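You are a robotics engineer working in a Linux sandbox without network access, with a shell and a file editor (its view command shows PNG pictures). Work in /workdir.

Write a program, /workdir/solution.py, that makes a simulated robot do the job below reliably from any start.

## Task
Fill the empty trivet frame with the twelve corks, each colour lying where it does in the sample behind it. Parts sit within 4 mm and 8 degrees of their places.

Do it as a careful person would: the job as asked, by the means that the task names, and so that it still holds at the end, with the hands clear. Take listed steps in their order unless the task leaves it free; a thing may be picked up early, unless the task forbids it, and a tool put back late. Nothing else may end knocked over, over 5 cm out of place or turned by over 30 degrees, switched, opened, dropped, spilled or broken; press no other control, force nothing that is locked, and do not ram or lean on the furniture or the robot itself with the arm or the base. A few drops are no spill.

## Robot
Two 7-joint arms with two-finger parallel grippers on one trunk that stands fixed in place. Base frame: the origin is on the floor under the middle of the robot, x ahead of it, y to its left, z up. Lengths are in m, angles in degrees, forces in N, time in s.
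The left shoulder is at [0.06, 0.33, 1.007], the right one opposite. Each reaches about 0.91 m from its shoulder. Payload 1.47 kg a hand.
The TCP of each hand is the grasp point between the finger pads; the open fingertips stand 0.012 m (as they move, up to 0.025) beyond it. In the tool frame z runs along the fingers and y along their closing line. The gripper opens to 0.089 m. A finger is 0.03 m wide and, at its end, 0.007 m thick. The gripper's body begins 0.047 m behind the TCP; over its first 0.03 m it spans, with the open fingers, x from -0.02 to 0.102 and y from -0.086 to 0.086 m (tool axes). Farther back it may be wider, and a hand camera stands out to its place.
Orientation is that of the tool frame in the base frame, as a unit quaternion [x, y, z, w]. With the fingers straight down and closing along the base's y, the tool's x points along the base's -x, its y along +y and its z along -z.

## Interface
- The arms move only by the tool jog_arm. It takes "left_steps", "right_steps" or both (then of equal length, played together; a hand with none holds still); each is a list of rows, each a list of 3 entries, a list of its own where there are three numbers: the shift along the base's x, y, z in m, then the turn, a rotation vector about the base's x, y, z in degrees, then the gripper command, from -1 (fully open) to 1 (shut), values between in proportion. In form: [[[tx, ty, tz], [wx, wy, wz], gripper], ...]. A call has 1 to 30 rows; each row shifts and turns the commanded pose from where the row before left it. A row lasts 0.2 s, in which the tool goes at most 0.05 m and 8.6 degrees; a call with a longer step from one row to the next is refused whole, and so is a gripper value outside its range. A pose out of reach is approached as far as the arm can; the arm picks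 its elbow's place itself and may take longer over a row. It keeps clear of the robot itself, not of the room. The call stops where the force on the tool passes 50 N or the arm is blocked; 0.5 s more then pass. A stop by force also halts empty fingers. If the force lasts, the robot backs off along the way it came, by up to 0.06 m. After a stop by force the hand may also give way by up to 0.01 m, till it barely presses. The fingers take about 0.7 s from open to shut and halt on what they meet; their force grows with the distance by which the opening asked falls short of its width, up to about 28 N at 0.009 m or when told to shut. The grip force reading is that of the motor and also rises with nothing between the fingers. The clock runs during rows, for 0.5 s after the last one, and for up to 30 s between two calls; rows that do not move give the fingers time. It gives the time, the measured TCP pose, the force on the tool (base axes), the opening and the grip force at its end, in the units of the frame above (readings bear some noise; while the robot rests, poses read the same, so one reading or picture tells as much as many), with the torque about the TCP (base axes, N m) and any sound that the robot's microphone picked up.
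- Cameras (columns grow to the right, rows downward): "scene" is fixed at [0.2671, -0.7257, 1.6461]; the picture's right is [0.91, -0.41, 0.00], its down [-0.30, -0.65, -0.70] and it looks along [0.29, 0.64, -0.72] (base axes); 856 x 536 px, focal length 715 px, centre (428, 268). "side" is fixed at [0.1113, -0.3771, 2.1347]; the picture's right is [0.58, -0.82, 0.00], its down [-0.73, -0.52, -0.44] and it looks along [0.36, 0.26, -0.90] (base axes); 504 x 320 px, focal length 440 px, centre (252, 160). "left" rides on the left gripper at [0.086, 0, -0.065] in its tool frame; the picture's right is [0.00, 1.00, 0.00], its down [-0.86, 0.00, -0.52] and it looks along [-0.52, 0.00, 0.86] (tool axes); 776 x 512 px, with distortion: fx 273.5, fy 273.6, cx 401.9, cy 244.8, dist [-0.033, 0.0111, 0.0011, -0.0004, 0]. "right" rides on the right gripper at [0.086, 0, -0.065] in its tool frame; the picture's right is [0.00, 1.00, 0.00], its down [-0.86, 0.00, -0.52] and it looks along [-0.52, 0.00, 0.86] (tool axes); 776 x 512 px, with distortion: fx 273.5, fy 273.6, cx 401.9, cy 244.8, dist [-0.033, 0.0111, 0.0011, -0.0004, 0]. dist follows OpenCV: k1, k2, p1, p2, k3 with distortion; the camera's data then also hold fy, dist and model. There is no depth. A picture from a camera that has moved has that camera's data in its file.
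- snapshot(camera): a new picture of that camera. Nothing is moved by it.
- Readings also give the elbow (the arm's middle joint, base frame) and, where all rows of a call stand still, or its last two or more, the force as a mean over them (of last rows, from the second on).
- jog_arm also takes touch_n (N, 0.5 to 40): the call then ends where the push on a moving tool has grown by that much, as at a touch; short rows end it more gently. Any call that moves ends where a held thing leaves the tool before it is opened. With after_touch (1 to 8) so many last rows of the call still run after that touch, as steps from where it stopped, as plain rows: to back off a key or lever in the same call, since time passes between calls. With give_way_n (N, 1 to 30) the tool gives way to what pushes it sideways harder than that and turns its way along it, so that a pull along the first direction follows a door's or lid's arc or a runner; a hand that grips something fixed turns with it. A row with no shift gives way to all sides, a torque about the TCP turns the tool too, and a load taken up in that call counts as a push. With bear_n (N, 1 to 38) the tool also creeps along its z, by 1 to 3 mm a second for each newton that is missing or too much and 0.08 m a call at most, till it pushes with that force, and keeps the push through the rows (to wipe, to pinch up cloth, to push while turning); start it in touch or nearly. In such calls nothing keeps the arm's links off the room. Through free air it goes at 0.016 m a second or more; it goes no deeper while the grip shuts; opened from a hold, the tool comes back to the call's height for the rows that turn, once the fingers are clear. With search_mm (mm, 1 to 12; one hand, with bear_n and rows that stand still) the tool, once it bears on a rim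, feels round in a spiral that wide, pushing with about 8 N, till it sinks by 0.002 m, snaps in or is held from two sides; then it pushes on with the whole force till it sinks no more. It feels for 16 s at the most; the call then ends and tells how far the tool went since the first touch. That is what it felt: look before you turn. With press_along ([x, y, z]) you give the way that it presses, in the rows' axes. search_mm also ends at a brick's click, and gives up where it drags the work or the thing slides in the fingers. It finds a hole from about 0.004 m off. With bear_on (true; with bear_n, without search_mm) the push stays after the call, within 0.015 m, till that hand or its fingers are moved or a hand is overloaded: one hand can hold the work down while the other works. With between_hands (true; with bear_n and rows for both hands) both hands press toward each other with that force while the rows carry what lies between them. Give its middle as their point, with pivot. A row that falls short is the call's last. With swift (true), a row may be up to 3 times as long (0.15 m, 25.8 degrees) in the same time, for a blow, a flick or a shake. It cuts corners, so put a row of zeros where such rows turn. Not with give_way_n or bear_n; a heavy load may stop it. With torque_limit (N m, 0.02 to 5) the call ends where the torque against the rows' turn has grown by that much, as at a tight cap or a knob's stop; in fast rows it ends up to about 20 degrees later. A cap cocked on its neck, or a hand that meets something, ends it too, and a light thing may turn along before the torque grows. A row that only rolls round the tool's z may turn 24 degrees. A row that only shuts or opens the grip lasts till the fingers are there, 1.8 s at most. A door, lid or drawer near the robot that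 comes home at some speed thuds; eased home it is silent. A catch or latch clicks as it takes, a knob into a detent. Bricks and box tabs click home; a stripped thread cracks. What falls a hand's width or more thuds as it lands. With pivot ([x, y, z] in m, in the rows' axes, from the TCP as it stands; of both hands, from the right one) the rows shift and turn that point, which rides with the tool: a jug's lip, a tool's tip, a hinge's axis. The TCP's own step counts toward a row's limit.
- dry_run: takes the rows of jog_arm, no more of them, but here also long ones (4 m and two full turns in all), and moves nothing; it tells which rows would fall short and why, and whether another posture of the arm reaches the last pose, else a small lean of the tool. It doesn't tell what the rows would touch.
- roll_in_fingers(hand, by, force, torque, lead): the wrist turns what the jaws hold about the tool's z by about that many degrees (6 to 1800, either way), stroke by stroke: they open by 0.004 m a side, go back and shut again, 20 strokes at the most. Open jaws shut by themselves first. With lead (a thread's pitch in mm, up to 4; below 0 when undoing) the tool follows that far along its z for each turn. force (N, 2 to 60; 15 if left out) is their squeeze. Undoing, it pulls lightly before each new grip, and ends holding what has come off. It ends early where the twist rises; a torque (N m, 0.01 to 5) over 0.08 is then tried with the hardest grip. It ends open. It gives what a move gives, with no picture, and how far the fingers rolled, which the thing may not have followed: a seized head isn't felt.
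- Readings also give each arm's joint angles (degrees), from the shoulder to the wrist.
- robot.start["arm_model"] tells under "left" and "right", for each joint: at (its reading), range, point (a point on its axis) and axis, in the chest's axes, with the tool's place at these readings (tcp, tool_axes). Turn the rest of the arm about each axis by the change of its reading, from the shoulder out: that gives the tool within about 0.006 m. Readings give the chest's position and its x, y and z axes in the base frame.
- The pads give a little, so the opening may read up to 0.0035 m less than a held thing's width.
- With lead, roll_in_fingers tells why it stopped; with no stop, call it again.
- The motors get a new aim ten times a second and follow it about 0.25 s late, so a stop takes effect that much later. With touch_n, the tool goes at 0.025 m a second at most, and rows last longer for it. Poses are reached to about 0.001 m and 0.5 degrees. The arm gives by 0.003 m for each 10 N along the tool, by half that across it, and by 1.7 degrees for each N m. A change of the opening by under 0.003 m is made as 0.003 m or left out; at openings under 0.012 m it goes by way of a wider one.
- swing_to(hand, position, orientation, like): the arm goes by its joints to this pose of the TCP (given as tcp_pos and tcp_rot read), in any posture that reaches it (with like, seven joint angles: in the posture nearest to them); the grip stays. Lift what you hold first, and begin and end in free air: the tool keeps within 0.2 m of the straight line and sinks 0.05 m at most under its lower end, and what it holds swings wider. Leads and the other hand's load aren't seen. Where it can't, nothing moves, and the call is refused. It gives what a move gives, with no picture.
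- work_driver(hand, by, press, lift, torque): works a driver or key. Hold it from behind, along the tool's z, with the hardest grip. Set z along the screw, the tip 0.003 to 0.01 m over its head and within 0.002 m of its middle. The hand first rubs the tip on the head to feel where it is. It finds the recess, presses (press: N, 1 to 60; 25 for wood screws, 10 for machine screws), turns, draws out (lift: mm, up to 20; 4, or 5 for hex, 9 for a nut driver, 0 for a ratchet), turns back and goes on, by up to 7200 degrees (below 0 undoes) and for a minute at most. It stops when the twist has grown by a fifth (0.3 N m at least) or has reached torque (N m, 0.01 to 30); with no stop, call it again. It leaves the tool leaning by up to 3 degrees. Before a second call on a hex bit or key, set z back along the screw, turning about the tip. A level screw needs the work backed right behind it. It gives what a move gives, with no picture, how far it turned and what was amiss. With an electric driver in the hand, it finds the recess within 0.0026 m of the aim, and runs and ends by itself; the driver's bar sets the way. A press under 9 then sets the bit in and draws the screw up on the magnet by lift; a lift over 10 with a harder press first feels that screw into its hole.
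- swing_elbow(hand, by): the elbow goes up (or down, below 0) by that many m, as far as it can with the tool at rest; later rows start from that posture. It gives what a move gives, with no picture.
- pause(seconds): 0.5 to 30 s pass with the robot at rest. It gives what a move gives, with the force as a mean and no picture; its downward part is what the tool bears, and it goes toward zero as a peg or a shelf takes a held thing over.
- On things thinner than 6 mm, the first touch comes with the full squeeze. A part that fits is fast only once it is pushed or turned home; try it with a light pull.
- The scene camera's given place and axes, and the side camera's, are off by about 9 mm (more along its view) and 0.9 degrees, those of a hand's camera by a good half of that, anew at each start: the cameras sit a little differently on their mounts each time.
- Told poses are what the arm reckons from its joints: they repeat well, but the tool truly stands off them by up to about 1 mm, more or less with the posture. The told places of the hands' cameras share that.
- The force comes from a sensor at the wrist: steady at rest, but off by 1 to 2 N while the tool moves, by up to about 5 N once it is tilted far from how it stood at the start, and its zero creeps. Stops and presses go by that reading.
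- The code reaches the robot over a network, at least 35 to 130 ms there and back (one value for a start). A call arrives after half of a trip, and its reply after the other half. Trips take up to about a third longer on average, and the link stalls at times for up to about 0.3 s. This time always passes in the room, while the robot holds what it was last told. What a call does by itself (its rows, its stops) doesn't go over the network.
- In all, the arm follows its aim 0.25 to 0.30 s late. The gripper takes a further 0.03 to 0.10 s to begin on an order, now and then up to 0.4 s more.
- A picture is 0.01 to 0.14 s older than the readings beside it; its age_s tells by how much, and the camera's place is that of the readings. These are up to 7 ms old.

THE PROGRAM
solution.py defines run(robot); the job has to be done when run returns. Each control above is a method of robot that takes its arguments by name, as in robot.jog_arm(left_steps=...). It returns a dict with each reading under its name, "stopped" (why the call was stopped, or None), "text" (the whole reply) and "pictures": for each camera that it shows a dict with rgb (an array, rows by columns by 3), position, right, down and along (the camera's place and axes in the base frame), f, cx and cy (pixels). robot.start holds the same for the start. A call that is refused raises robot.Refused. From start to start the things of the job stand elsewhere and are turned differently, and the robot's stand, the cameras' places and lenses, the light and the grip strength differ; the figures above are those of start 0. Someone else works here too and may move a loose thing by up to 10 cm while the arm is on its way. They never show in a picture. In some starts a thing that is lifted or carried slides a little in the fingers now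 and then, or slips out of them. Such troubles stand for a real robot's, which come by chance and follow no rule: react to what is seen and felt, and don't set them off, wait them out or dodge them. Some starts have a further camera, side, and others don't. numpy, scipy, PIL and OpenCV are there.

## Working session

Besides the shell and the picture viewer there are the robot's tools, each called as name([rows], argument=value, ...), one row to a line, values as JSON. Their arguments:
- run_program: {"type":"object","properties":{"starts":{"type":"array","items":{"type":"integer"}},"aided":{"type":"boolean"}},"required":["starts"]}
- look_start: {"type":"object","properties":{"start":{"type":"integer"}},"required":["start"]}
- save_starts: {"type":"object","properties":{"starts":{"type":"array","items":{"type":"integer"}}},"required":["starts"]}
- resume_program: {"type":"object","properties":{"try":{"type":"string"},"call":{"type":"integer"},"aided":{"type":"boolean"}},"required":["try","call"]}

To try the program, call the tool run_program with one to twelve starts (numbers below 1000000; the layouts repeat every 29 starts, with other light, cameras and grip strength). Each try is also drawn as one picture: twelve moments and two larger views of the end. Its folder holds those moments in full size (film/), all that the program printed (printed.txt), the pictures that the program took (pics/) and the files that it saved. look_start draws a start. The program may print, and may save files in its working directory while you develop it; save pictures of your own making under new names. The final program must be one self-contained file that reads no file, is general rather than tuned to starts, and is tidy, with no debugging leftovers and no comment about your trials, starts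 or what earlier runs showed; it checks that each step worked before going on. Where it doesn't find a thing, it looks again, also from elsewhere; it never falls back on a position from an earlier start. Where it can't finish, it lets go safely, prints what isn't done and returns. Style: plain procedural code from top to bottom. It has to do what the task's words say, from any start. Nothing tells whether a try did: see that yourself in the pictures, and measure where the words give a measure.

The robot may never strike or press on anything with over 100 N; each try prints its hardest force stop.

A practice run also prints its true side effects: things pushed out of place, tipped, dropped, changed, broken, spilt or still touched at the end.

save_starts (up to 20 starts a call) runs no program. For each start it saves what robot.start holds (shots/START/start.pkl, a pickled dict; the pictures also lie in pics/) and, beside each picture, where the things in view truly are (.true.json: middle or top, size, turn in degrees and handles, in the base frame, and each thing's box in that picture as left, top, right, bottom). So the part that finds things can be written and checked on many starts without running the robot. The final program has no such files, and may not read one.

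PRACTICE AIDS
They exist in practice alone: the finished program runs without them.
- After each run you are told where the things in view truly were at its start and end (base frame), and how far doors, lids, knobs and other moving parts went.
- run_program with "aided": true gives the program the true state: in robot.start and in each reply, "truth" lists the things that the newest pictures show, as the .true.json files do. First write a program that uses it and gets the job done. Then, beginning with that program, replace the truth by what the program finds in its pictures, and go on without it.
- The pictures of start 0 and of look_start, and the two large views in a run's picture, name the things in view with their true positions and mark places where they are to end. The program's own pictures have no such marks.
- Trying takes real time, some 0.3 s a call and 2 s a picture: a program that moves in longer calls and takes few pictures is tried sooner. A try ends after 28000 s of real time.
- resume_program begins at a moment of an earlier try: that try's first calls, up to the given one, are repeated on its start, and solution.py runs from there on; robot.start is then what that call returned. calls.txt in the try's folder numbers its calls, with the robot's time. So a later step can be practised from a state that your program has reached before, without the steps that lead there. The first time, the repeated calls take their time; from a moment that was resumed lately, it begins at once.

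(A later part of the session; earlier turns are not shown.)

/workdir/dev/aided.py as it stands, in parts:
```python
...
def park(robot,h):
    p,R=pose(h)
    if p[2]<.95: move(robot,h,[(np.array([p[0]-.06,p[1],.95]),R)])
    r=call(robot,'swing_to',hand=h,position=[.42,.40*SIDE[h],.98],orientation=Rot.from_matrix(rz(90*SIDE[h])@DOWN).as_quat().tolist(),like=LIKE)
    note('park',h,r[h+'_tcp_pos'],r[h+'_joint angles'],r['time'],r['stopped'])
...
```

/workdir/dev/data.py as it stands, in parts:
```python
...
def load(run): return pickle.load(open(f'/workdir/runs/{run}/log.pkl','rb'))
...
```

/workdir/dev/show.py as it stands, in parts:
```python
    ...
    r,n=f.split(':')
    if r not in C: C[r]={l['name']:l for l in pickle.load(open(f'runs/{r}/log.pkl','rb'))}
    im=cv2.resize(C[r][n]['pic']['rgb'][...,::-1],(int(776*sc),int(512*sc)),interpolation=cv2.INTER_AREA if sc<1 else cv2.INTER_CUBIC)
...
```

View /workdir/dev/a.png

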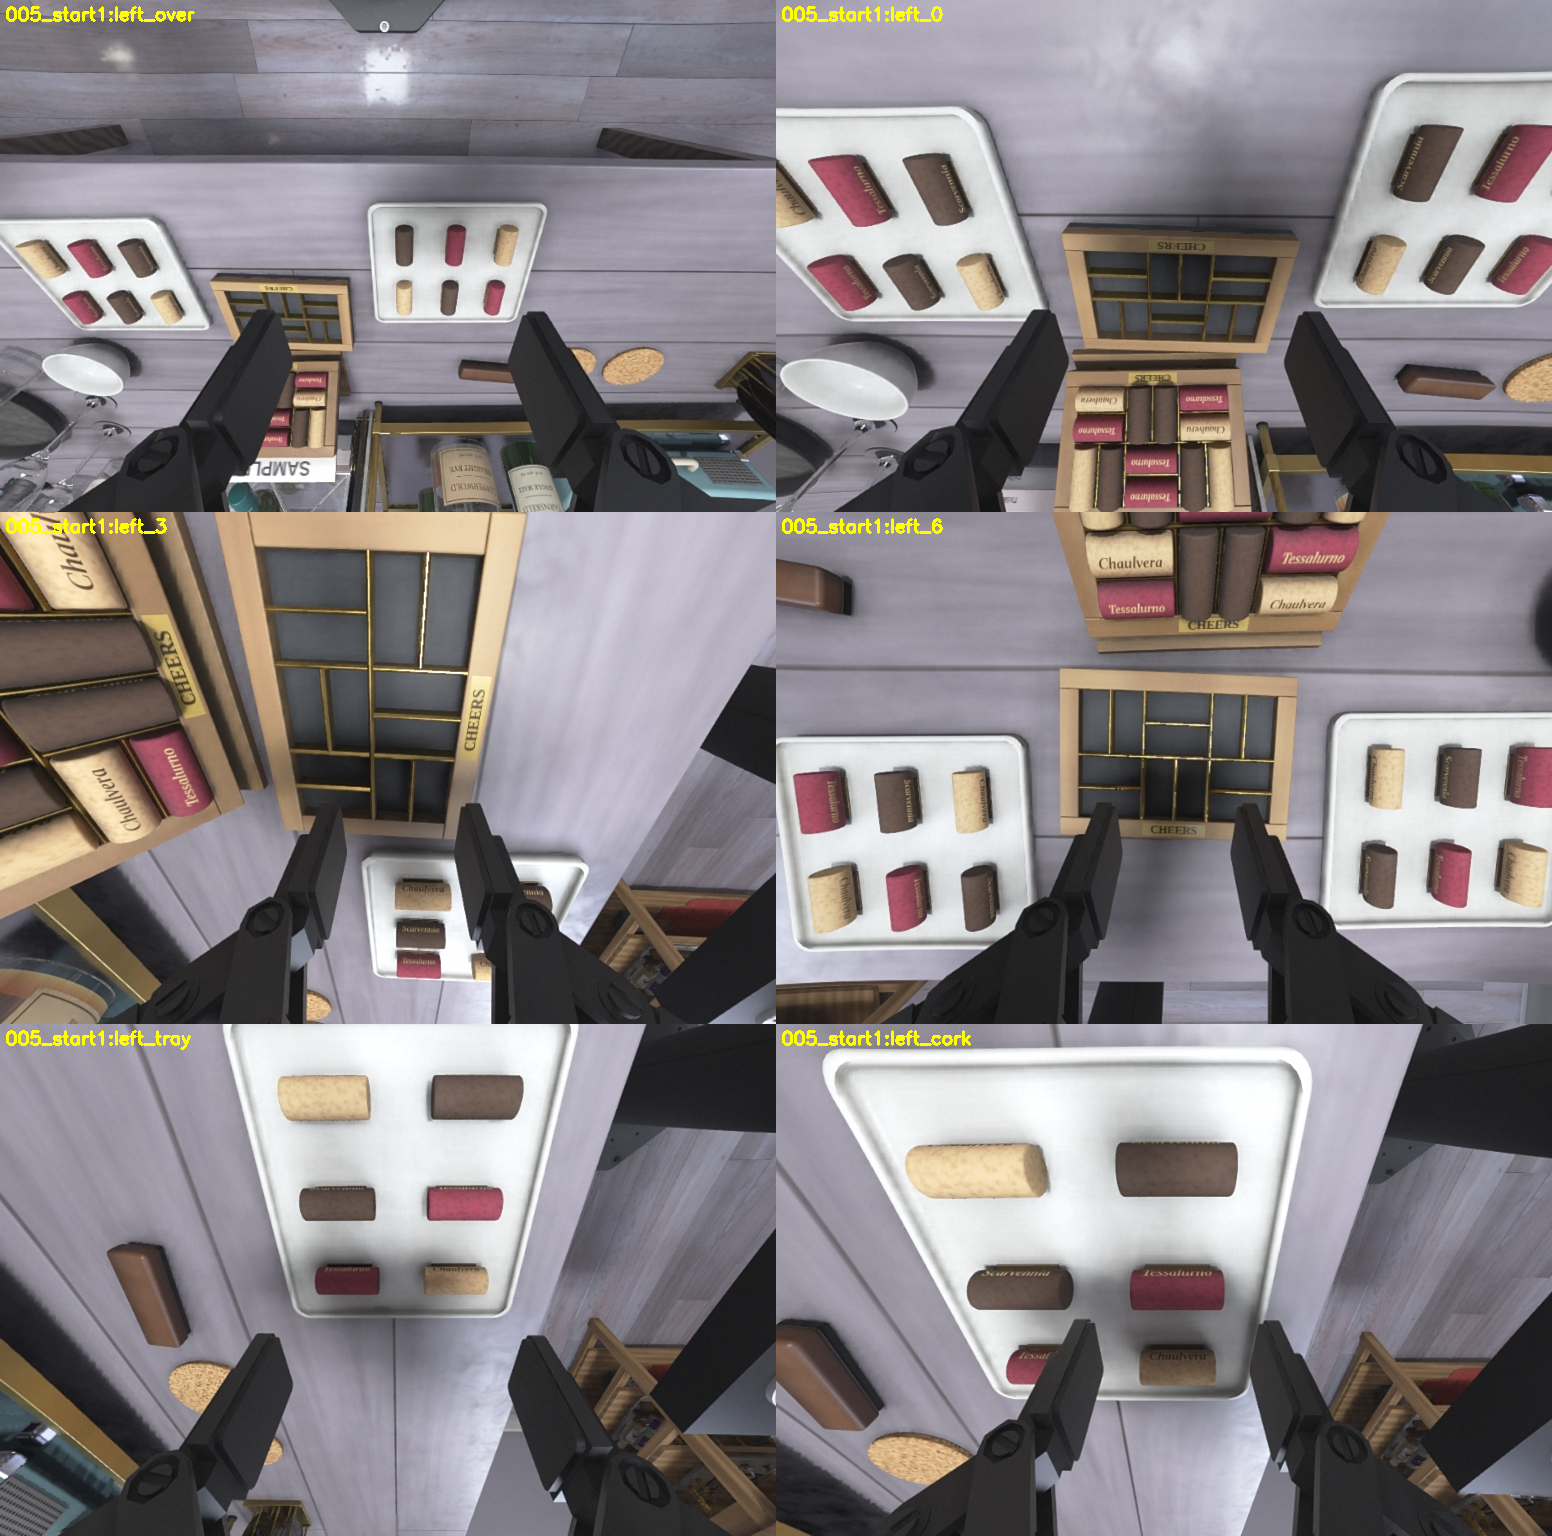

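```bash
cd /workdir; ls runs/007_start14/pics | grep png | tr '\n' ' '; echo; python -c "
import pickle;L=pickle.load(open('runs/007_start14/log.pkl','rb'));print([(l['n'],l['name']) for l in L])"; du -sh runs/007_start14
```

```text
000_left.png 000_right.png 000_scene.png 000_side.png 006_right.png 011_right.png 014_right.png 020_right.png 025_left.png 030_left.png 033_left.png 039_left.png 042_left.png 046_left.png 049_left.png 055_left.png 057_left.png 062_left.png 065_left.png 071_left.png 073_left.png 078_left.png 081_left.png 087_left.png 089_left.png 094_left.png 096_left.png 103_left.png 108_right.png 112_right.png 115_right.png 120_right.png 123_right.png 127_right.png 129_right.png 135_right.png 137_right.png 142_right.png 144_right.png 150_right.png 152_right.png 157_right.png 159_right.png 165_right.png 167_right.png 171_right.png 174_right.png 179_right.png 184_left.png 188_left.png 190_left.png 196_left.png 
[(4, 'cork0'), (8, 'lift0'), (10, 'hover0'), (15, 'done0'), (19, 'cork1'), (23, 'lift1'), (25, 'hover1'), (30, 'done1'), (32, 'cork2'), (36, 'lift2'), (38, 'hover2'), (43, 'done2'), (45, 'cork3'), (49, 'lift3'), (51, 'hover3'), (56, 'done3'), (58, 'cork4'), (62, 'lift4'), (64, 'hover4'), (69, 'done4'), (71, 'cork5'), (75, 'lift5'), (77, 'hover5'), (82, 'done5'), (86, 'cork6'), (90, 'lift6'), (92, 'hover6'), (97, 'done6'), (99, 'cork7'), (103, 'lift7'), (105, 'hover7'), (110, 'done7'), (112, 'cork8'), (116, 'lift8'), (118, 'hover8'), (123, 'done8'), (125, 'cork9'), (129, 'lift9'), (131, 'hover9'), (136, 'done9'), (138, 'cork10'), (142, 'lift10'), (144, 'hover10'), (149, 'done10'), (153, 'cork11'), (157, 'lift11'), (159, 'hover11'), (164, 'done11')]
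33M	runs/007_start14
```

```bash
cd /workdir; head -16 runs/007_start14/calls.txt; wc -l runs/007_start14/calls.txt; cat > dev/sh.py <<'E'
import sys,cv2,numpy as np,pickle,glob
# sh.py out cols scale run:name ...   (pictures by log name or by their order)
out,cols,sc=sys.argv[1],int(sys.argv[2]),float(sys.argv[3]); ims=[];C={}
for f in sys.argv[4:]:
    r,n=f.split(':')
    if r not in C: C[r]={l['name']:i for i,l in enumerate(pickle.load(open(f'runs/{r}/log.pkl','rb')))}
    P=sorted((p for p in glob.glob(f'runs/{r}/pics/*.png') if '/000_' not in p),key=lambda p:int(p.split('/')[-1].split('_')[0]))
    im=cv2.resize(cv2.imread(P[int(n) if n.isdigit() else C[r][n]]),(int(776*sc),int(512*sc)),interpolation=cv2.INTER_AREA if sc<1 else cv2.INTER_CUBIC)
    cv2.putText(im,f,(5,20),0,0.6,(0,255,255),2); ims.append(im)
while len(ims)%cols: ims.append(np.zeros_like(ims[0]))
cv2.imwrite(out,np.vstack([np.hstack(ims[i:i+cols]) for i in range(0,len(ims),cols)]))
E
python dev/sh.py dev/a.png 2 1.0 007_start14:cork3 007_start14:lift3 007_start14:hover3 007_start14:done7 007_start17:done4 007_start3:done11
```

```text
1 5.4 s swing_to
2 10.8 s swing_to
3 14.0 s jog_arm
4 14.1 s snapshot
5 16.3 s jog_arm
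6 17.7 s jog_arm
7 18.9 s jog_arm
8 18.9 s snapshot
9 22.1 s jog_arm
10 22.2 s snapshot
11 24.2 s jog_arm
12 26.6 s jog_arm
13 27.6 s jog_arm
14 29.0 s jog_arm
15 29.1 s snapshot
16 30.6 s jog_arm
166 runs/007_start14/calls.txt
```

View /workdir/dev/a.png

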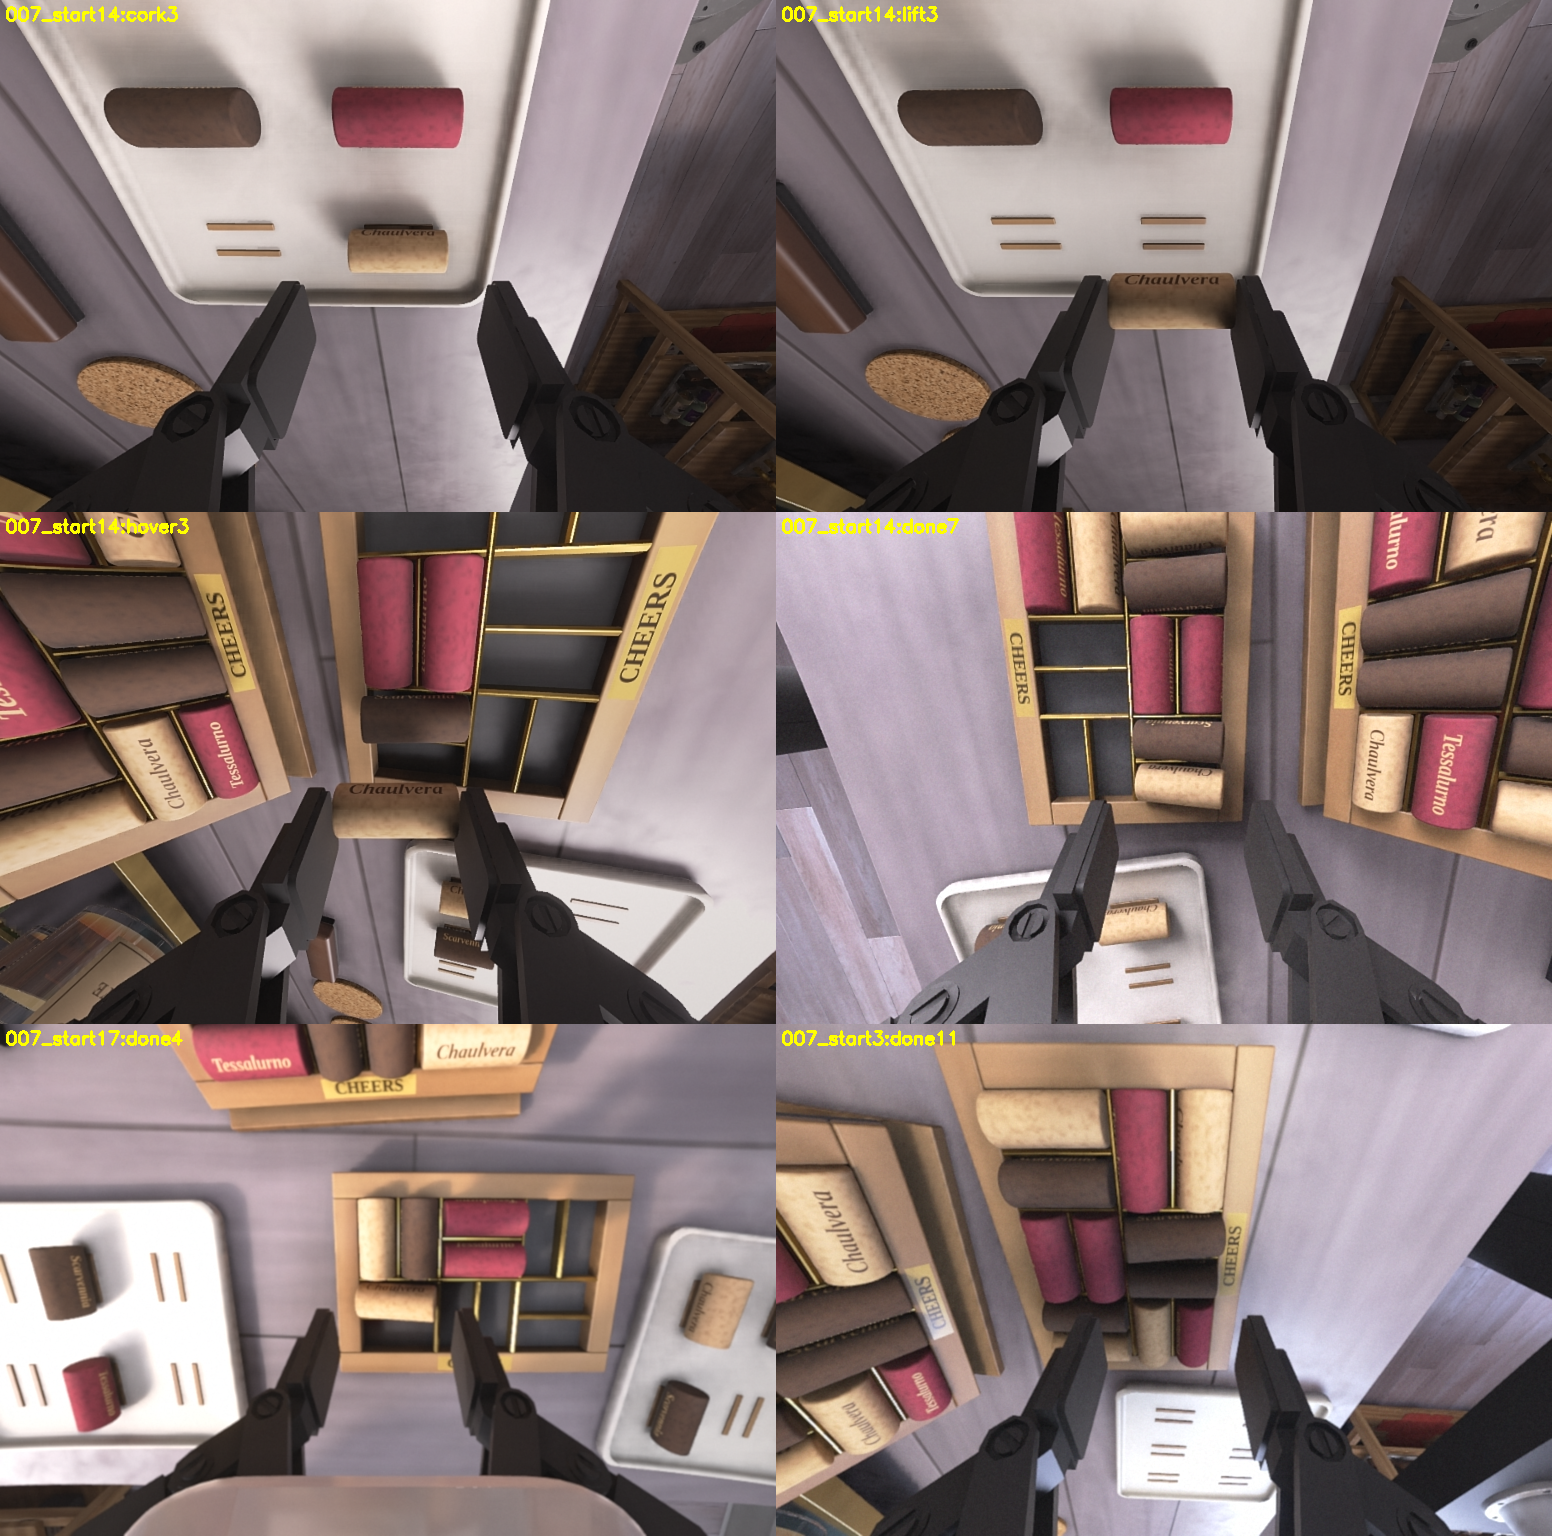

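```bash
cd /workdir; cat > dev/vis.py <<'E'
import cv2
import numpy as np
from scipy.ndimage import map_coordinates, maximum_filter
from scipy.optimize import linear_sum_assignment
from scipy.spatial.transform import Rotation

SIDE = {"left": 1, "right": -1}
UP = np.array([0.0, 0.0, 1.0])
DOWN = np.diag([-1.0, 1.0, -1.0])
OPEN = 0.089
CAMERA_AT = np.array([0.086, 0.0, -0.065])
CAMERA_AXES = np.array([[0, 1, 0], [-0.8563, 0, -0.5165], [-0.5165, 0, 0.8563]])

TABLE = 0.76
RADIUS, LENGTH = 0.011, 0.048
RIM_HEIGHT = 0.022
RIM_OUTER = np.array([0.0648, 0.0907])
RIM_INNER = np.array([0.0506, 0.07665])
WOOD_DEPTH, SLOT_DEPTH = 0.01065, 0.01015
SAMPLE_TILT, SAMPLE_HEIGHT = 50.0, 0.07

SLOTS = [(0.039, 0.0, 90), (0.013, 0.0, 90),
         (0.026, 0.039, 0), (0.026, 0.065, 0), (-0.013, 0.052, 90), (-0.039, 0.052, 90),
         (0.026, -0.039, 0), (0.026, -0.065, 0), (-0.013, -0.052, 90), (-0.039, -0.052, 90),
         (-0.026, -0.013, 0), (-0.026, 0.013, 0)]
CONTRAST = {"pale": [1, 0, -1], "dark": [-0.2, -0.2, -0.2], "wine": [1, -1, 0]}

readings = {}
mounts = {hand: np.zeros(6) for hand in SIDE}


def turn(axis, degrees):
    return Rotation.from_euler(axis, degrees, degrees=True).as_matrix()


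def axes_of(pose):
    """Axes of a pose (x, y, z, yaw, pitch); the pitch raises its x axis."""
    return Rotation.from_euler("ZY", [pose[3], -pose[4]], degrees=True).as_matrix()


def make_view(picture, hand=None, position=None, tool=None, gap=None):
    rgb = cv2.GaussianBlur(picture["rgb"].astype(np.float32), (0, 0), 0.7)
    total = rgb.sum(2) + 30
    view = dict(picture, rgb=rgb, hand=hand, tcp=position, tool=tool, gap=gap,
                warmth=(rgb[..., 0] - rgb[..., 2]) / total,
                redness=(rgb[..., 0] - rgb[..., 1]) / total)
    return view


def camera(view):
    """Place and axes of the camera that took the view."""
    if not view["hand"]:
        return np.array(view["position"]), np.array([view[k] for k in ("right", "down", "along")])
    mount = mounts[view["hand"]]
    axes = CAMERA_AXES @ view["tool"].T
    eye = view["tcp"] + view["tool"] @ CAMERA_AT + mount[:3] @ axes
    return eye, Rotation.from_rotvec(mount[3:]).as_matrix() @ axes


def project(view, points):
    eye, axes = camera(view)
    x, y, depth = np.moveaxis((points - eye) @ axes.T, -1, 0)
    x, y = x / np.maximum(depth, 1e-3), y / np.maximum(depth, 1e-3)
    k1, k2, p1, p2, k3 = view.get("dist", [0] * 5)
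    r = x * x + y * y
    gain = 1 + r * (k1 + r * (k2 + r * k3))
    u = (x * gain + 2 * p1 * x * y + p2 * (r + 2 * x * x)) * view["f"] + view["cx"]
    v = (y * gain + 2 * p2 * x * y + p1 * (r + 2 * y * y)) * view.get("fy", view["f"]) + view["cy"]
    return np.stack([u, v], -1)


def sample(image, pixels, order=1):
    return map_coordinates(image, [pixels[..., 1], pixels[..., 0]], order=order)


def fingertip(gap):
    """How far the fingertips stand beyond the TCP at this opening."""
    return np.interp(gap, [0, 0.022, 0.048, 0.06, OPEN], [0.0238, 0.0248, 0.0225, 0.0207, 0.012])


def unhidden(view, holding=False):
    """Mask of the pixels that the hand and what it holds leave free."""
    mask = np.zeros(view["warmth"].shape, np.float32)
    mask[4:-4, 4:-4] = 1
    if view["hand"]:
        half, tip = view["gap"] / 2, fingertip(view["gap"])
        solids = [[(x, s * (half + y), z) for x in (-0.018, 0.018)
                   for y, z in ((-0.002, tip), (0.01, tip), (-0.002, -0.045), (0.034, -0.02), (0.05, -0.045))]
                  for s in (-1, 1)]
        solids.append([(x, y, -0.036) for x in (-0.02, 0.01) for y in (-0.07, 0.07)])
        if holding:
            solids.append([(x, y, tip + z) for x in (-0.012, 0.012) for y in (-half, half) for z in (-0.01, 0.016)])
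        for solid in solids:
            corners = project(view, view["tcp"] + np.array(solid) @ view["tool"].T)
            cv2.fillConvexPoly(mask, cv2.convexHull(corners.astype(np.int32)), 0)
    return mask


def straight(start, end, outward, count):
    """An edge as rows of (point, direction along it, direction out of the thing)."""
    points = np.linspace(start, end, count)
    return np.stack(np.broadcast_arrays(points, np.subtract(end, start), outward), 1)


def placed(edges, position, axes):
    edges = np.array(edges) @ axes.T
    edges[..., 0, :] += position
    return edges


def rim_edges(view, pose):
    """The four outer, then the four inner borders of a frame's wood as the view shows them."""
    axes = axes_of(pose)
    eye = (camera(view)[0] - pose[:3]) @ axes
    edges = []
    for half, depth, facing in ((RIM_OUTER, WOOD_DEPTH, 1), (RIM_INNER, SLOT_DEPTH, -1)):
        for k, s in ((0, 1), (0, -1), (1, 1), (1, -1)):
            middle, along = np.eye(3)[k] * s * half[k], np.eye(3)[1 - k] * (half[1 - k] - 0.004)
            outward = np.eye(3)[k] * s * facing
            if (eye - middle) @ outward > 0:
                middle, outward = middle - depth * UP, -UP
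            edges.append(straight(middle - along, middle + along, outward, 36))
    return placed(edges, pose[:3], axes)


def finger_edges(view):
    half = view["gap"] / 2 + 0.0002
    tip = np.interp(view["gap"], [LENGTH, 0.064, OPEN], [0.0211, 0.0182, 0.0102])
    lines = [[(-0.01, half, tip + 0.0003), (0.01, half, tip + 0.0003), (0, -1, 0)],
             [(-0.0148, half, tip - 0.028), (-0.0148, half, tip - 0.007), (0, -1, 0)],
             [(0.016, half + 0.0068, tip - 0.012), (0.016, half + 0.0068, tip - 0.003), (0, 1, 0)],
             [(0.015, half + 0.0027, tip), (0.015, half + 0.0047, tip), (0, 0, 1)]]
    edges = [straight(*(np.array(line) * [1, s, 1]), 10) for s in (-1, 1) for line in lines]
    return placed(edges, view["tcp"], view["tool"])


def cork_edges(view, pose):
    """The two sides and the two ends of a cork's outline in the view."""
    axis = axes_of(pose)[:, 0]
    eye = camera(view)[0] - pose[:3]
    near = eye - (eye @ axis) * axis
    graze = np.arccos(RADIUS / np.linalg.norm(near))
    near /= np.linalg.norm(near)
    aside = np.cross(axis, near)
    spread = np.linspace(-0.75, 0.75, 14)[:, None]
    edges = []
    for s in (-1, 1):
        out = near * np.cos(graze) + s * aside * np.sin(graze)
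        edges.append(straight(RADIUS * out - 0.021 * axis, RADIUS * out + 0.021 * axis, out, 14))
        arc = np.pi + spread * (np.pi - graze) if s * eye @ axis > LENGTH / 2 else spread * graze
        out = near * np.cos(arc) + aside * np.sin(arc)
        edges.append(np.stack([s * axis * LENGTH / 2 + RADIUS * out, np.cross(axis, out), s * axis + out], 1))
    return placed(edges, pose[:3], np.eye(3))


def find_edges(view, image, edges, reach):
    """Where the image falls most steeply across each model edge: pixels, normals, steepness."""
    pixels = project(view, edges[..., 0, :])
    along, out = (project(view, edges[..., 0, :] + 1e-4 * edges[..., k, :]) - pixels for k in (1, 2))
    along /= np.linalg.norm(along, axis=-1, keepdims=True) + 1e-12
    normal = along[..., ::-1] * [-1, 1]
    normal *= np.sign((normal * out).sum(-1, keepdims=True))
    steps = np.arange(-reach - 1.5, reach + 1.6, 0.5)
    line = pixels[..., None, :] + steps[:, None] * normal[..., None, :]
    profile = sum(sample(image, line + k * along[..., None, :]) for k in (-1.5, 0, 1.5)) / 3
    fall = profile[..., :-4] - profile[..., 4:]
    best = fall[..., 1:-1].argmax(-1)[..., None] + 1
    before, peak, after = (np.take_along_axis(fall, best + k, -1) for k in (-1, 0, 1))
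    fraction = np.clip(0.5 * (before - after) / np.minimum(before - 2 * peak + after, -1e-6), -1, 1)
    return pixels + normal * (steps[best + 2] + 0.5 * fraction), normal, peak[..., 0]


def fit_edges(guess, spread, outlines, reaches):
    """Adjust parameters, known to within their spread, until model edges lie on picture edges.

    Each outline is (view, image, mask, least steepness, function from parameters to edges).
    Gives the parameters and, for each edge, the share of its points that are seen and that match.
    """
    x, spread = np.array(guess, float), np.array(spread)
    for reach in reaches:
        found, seen, weight = [], [], []
        for view, image, mask, least, model in outlines:
            pixels, normal, steepness = find_edges(view, image, model(x), reach)
            found.append((pixels, normal))
            seen.append(sample(mask, pixels) > 0.99)
            weight.append(seen[-1] & (steepness > least))

        def misses(values):
            rows = []
            for (view, *_, model), (pixels, normal) in zip(outlines, found):
                points = model(values)[..., 0, :]
                rows.append(((project(view, points) - pixels) * normal).sum(-1))
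            return rows

        def flat(rows):
            return np.concatenate([row.ravel() for row in rows])

        miss = flat(misses(x))
        slope = np.array([flat(misses(x + 1e-3 * s)) - miss for s in np.diag(spread)]).T / 1e-3
        offset, step = (x - guess) / np.maximum(spread, 1e-9), np.zeros(len(x))
        for width in np.geomspace(reach, reach / 5, 6):
            trusted = slope.T * flat(weight) / (1 + ((miss + slope @ step) / width) ** 2)
            step = -np.linalg.solve(trusted @ slope + np.eye(len(x)), trusted @ miss + offset)
        x += step * spread
    matched = [(w & (abs(m) < 1.2)).mean(1) for w, m in zip(weight, misses(x))]
    return x, [s.mean(1) for s in seen], matched


def scan(view, image, template, guess, reach, step, yaws):
    """Scores of a template (rows of x, y, weight) over places around the guess and over yaws."""
    steps = np.arange(-reach, reach + step / 2, step)
    places = guess[:3] + np.stack(np.meshgrid(steps, steps, [0]), -1)[:, :, 0]
    scores = []
    for yaw in yaws:
        points = template[:, :2] @ axes_of([0, 0, 0, yaw, guess[4]])[:, :2].T
        scores.append(sample(image, project(view, places[:, :, None] + points), 0) @ template[:, 2])
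    return np.array(scores), places


def rectangle(half, weight, count):
    """Template rows along the outline of a rectangle that weigh so much together."""
    corners = np.array([[1, 1], [-1, 1], [-1, -1], [1, -1]]) * half
    points = np.linspace(corners, np.roll(corners, 1, 0), count, endpoint=False).reshape(-1, 2)
    return np.c_[points, np.full(len(points), weight / len(points))]


def search_rim(view, guess, reach):
    """The pose around the guess at which a wooden rim best fits the view, and its score."""
    wood = ((view["warmth"] > 0.065) & (view["redness"] < 0.15)) * unhidden(view)
    template = np.r_[rectangle(RIM_OUTER - 0.004, 0.5, 6), rectangle(RIM_OUTER - 0.01, 0.5, 6),
                     rectangle(RIM_OUTER + 0.005, -0.5, 6), rectangle(RIM_OUTER + 0.012, -0.5, 6)]
    pose = np.array(guess, float)
    for reach, step, turns in ((reach, 0.006, np.arange(-40, 41, 5)), (0.008, 0.001, np.arange(-5, 6))):
        scores, places = scan(view, wood, template, pose, reach, step, pose[3] + turns)
        k, i, j = np.unravel_index(scores.argmax(), scores.shape)
        pose[:4] = *places[i, j], pose[3] + turns[k]
    return pose, scores.max()


def rim_outline(view, model, holding=False):
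    return view, view["rgb"] @ np.float32([1, 0, -1]), unhidden(view, holding), 8, model
E
cat > dev/ld.py <<'E'
import sys,pickle,glob,json; sys.path.insert(0,'/workdir/dev')
import numpy as np,cv2
import vis
from vis import *
np.set_printoptions(precision=2,suppress=True,linewidth=220)
def tr(l,name): return [t for t in l['truth'] or [] if t['name'].endswith(name)]
def load(run):
    L=pickle.load(open(f'/workdir/runs/{run}/log.pkl','rb'))
    P=sorted((p for p in glob.glob(f'/workdir/runs/{run}/pics/*.png') if '/000_' not in p),key=lambda p:int(p.split('/')[-1].split('_')[0]))
    for l,p in zip(L,P):
        l['file']=p; l.setdefault('hand',l['name'].split('_')[0]); l.pop('pic',None)
    return L
def view(l):
    pic=json.load(open(l['file'][:-3]+'json')); pic['rgb']=cv2.imread(l['file'])[...,::-1]; h=l['hand']; r=l['read']
    return make_view(pic,h,np.array(r[h+'_tcp_pos']),Rotation.from_quat(r[h+'_tcp_rot']).as_matrix(),r[h+'_finger_gap'])
def fpose(L):
    t=[t for l in L for t in tr(l,'trivet frame')][0]; return np.r_[np.add(t['centre'],[0,0,.011]),t['yaw']+90,0]
def draw(v,edges=(),mask=None,sc=1):
    im=np.clip(v['rgb'],0,255)[...,::-1].astype('uint8').copy()
    if mask is not None: im[...,1]=np.where(mask>0,im[...,1],np.minimum(255,im[...,1].astype(int)+50))
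    im=cv2.resize(im,None,fx=sc,fy=sc,interpolation=cv2.INTER_CUBIC)
    for e in edges:
        for u in project(v,e[...,0,:]).reshape(-1,2):
            if abs(u).max()<3000: cv2.circle(im,tuple(np.round((u+.5)*sc-.5).astype(int)),1,(255,255,0),-1)
    return im
def mont(ims,cols,out='/workdir/dev/a.png'):
    ims=list(ims)
    while len(ims)%cols: ims.append(np.zeros_like(ims[0]))
    cv2.imwrite(out,np.vstack([np.hstack(ims[i:i+cols]) for i in range(0,len(ims),cols)]))
E
cat > dev/t1.py <<'E'
from ld import *
import time
for s in range(20):
    st=pickle.load(open(f'shots/{s}/start.pkl','rb')); v=make_view(st['pictures']['scene'])
    t=[t for f in glob.glob(f'shots/{s}/pics/*.true.json') for t in json.load(open(f))['things'] if t['name']=='trivet frame'][0]
    t0=time.time(); p,sc=search_rim(v,np.array([.63,0,.782,0,0]),.25)
    print(s,(p[:2]-t['centre'][:2])*1e3,p[3]-t['yaw']-90,round(sc,2),round(time.time()-t0,1))
E
python dev/t1.py
```

```text
0 [ 1. 15.] 0.0 0.9 0.7
1 [1. 6.] -1.0 1.0 0.7
2 [ 8. -4.] 0.0 0.98 0.7
3 [-2. -2.] 0.0 0.9 0.7
4 [ 3. -3.] -1.0 0.96 0.7
5 [-5. -1.] -1.0 0.96 0.7
6 [-7. 34.] -3.0 1.0 0.7
7 [  1. -17.] 0.0 0.75 0.7
8 [-3. -3.] 0.0 0.94 0.7
9 [-13.   4.] 1.0 1.0 0.7
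10 [-1.  0.] -1.0 0.79 0.7
11 [-27. -30.] 2.0 1.0 0.7
12 [1. 2.] 0.0 0.6 0.7
13 [ -2. -18.] 0.0 0.9 0.7
14 [-6. 12.] 0.0 0.96 0.7
15 [-13.  10.] 1.0 0.79 0.7
16 [-25. -45.] 1.0 0.98 0.7
17 [ 17. -20.] 1.0 0.79 0.7
18 [-9. -7.] 1.0 1.0 0.7
19 [-5.  9.] -1.0 1.0 0.7
```

```bash
cd /workdir; cat > dev/t2.py <<'E'
from ld import *
ims=[]
for s in (7,10,12,15,17,16):
    st=pickle.load(open(f'shots/{s}/start.pkl','rb')); v=make_view(st['pictures']['scene'])
    p,sc=search_rim(v,np.array([.63,0,.782,0,0]),.25)
    wood=((v["warmth"] > 0.065) & (v["redness"] < 0.15))
    u=project(v,p[:3]).astype(int); a=draw(v,[rim_edges(v,p)[:4]]); b=np.repeat(wood[...,None]*255,3,2).astype('uint8')
    for im in(a,b): ims.append(cv2.getRectSubPix(im,(380,300),(float(u[0]),float(u[1]))))
mont(ims,4)
E
python dev/t2.py
```

```text
(no output)
```

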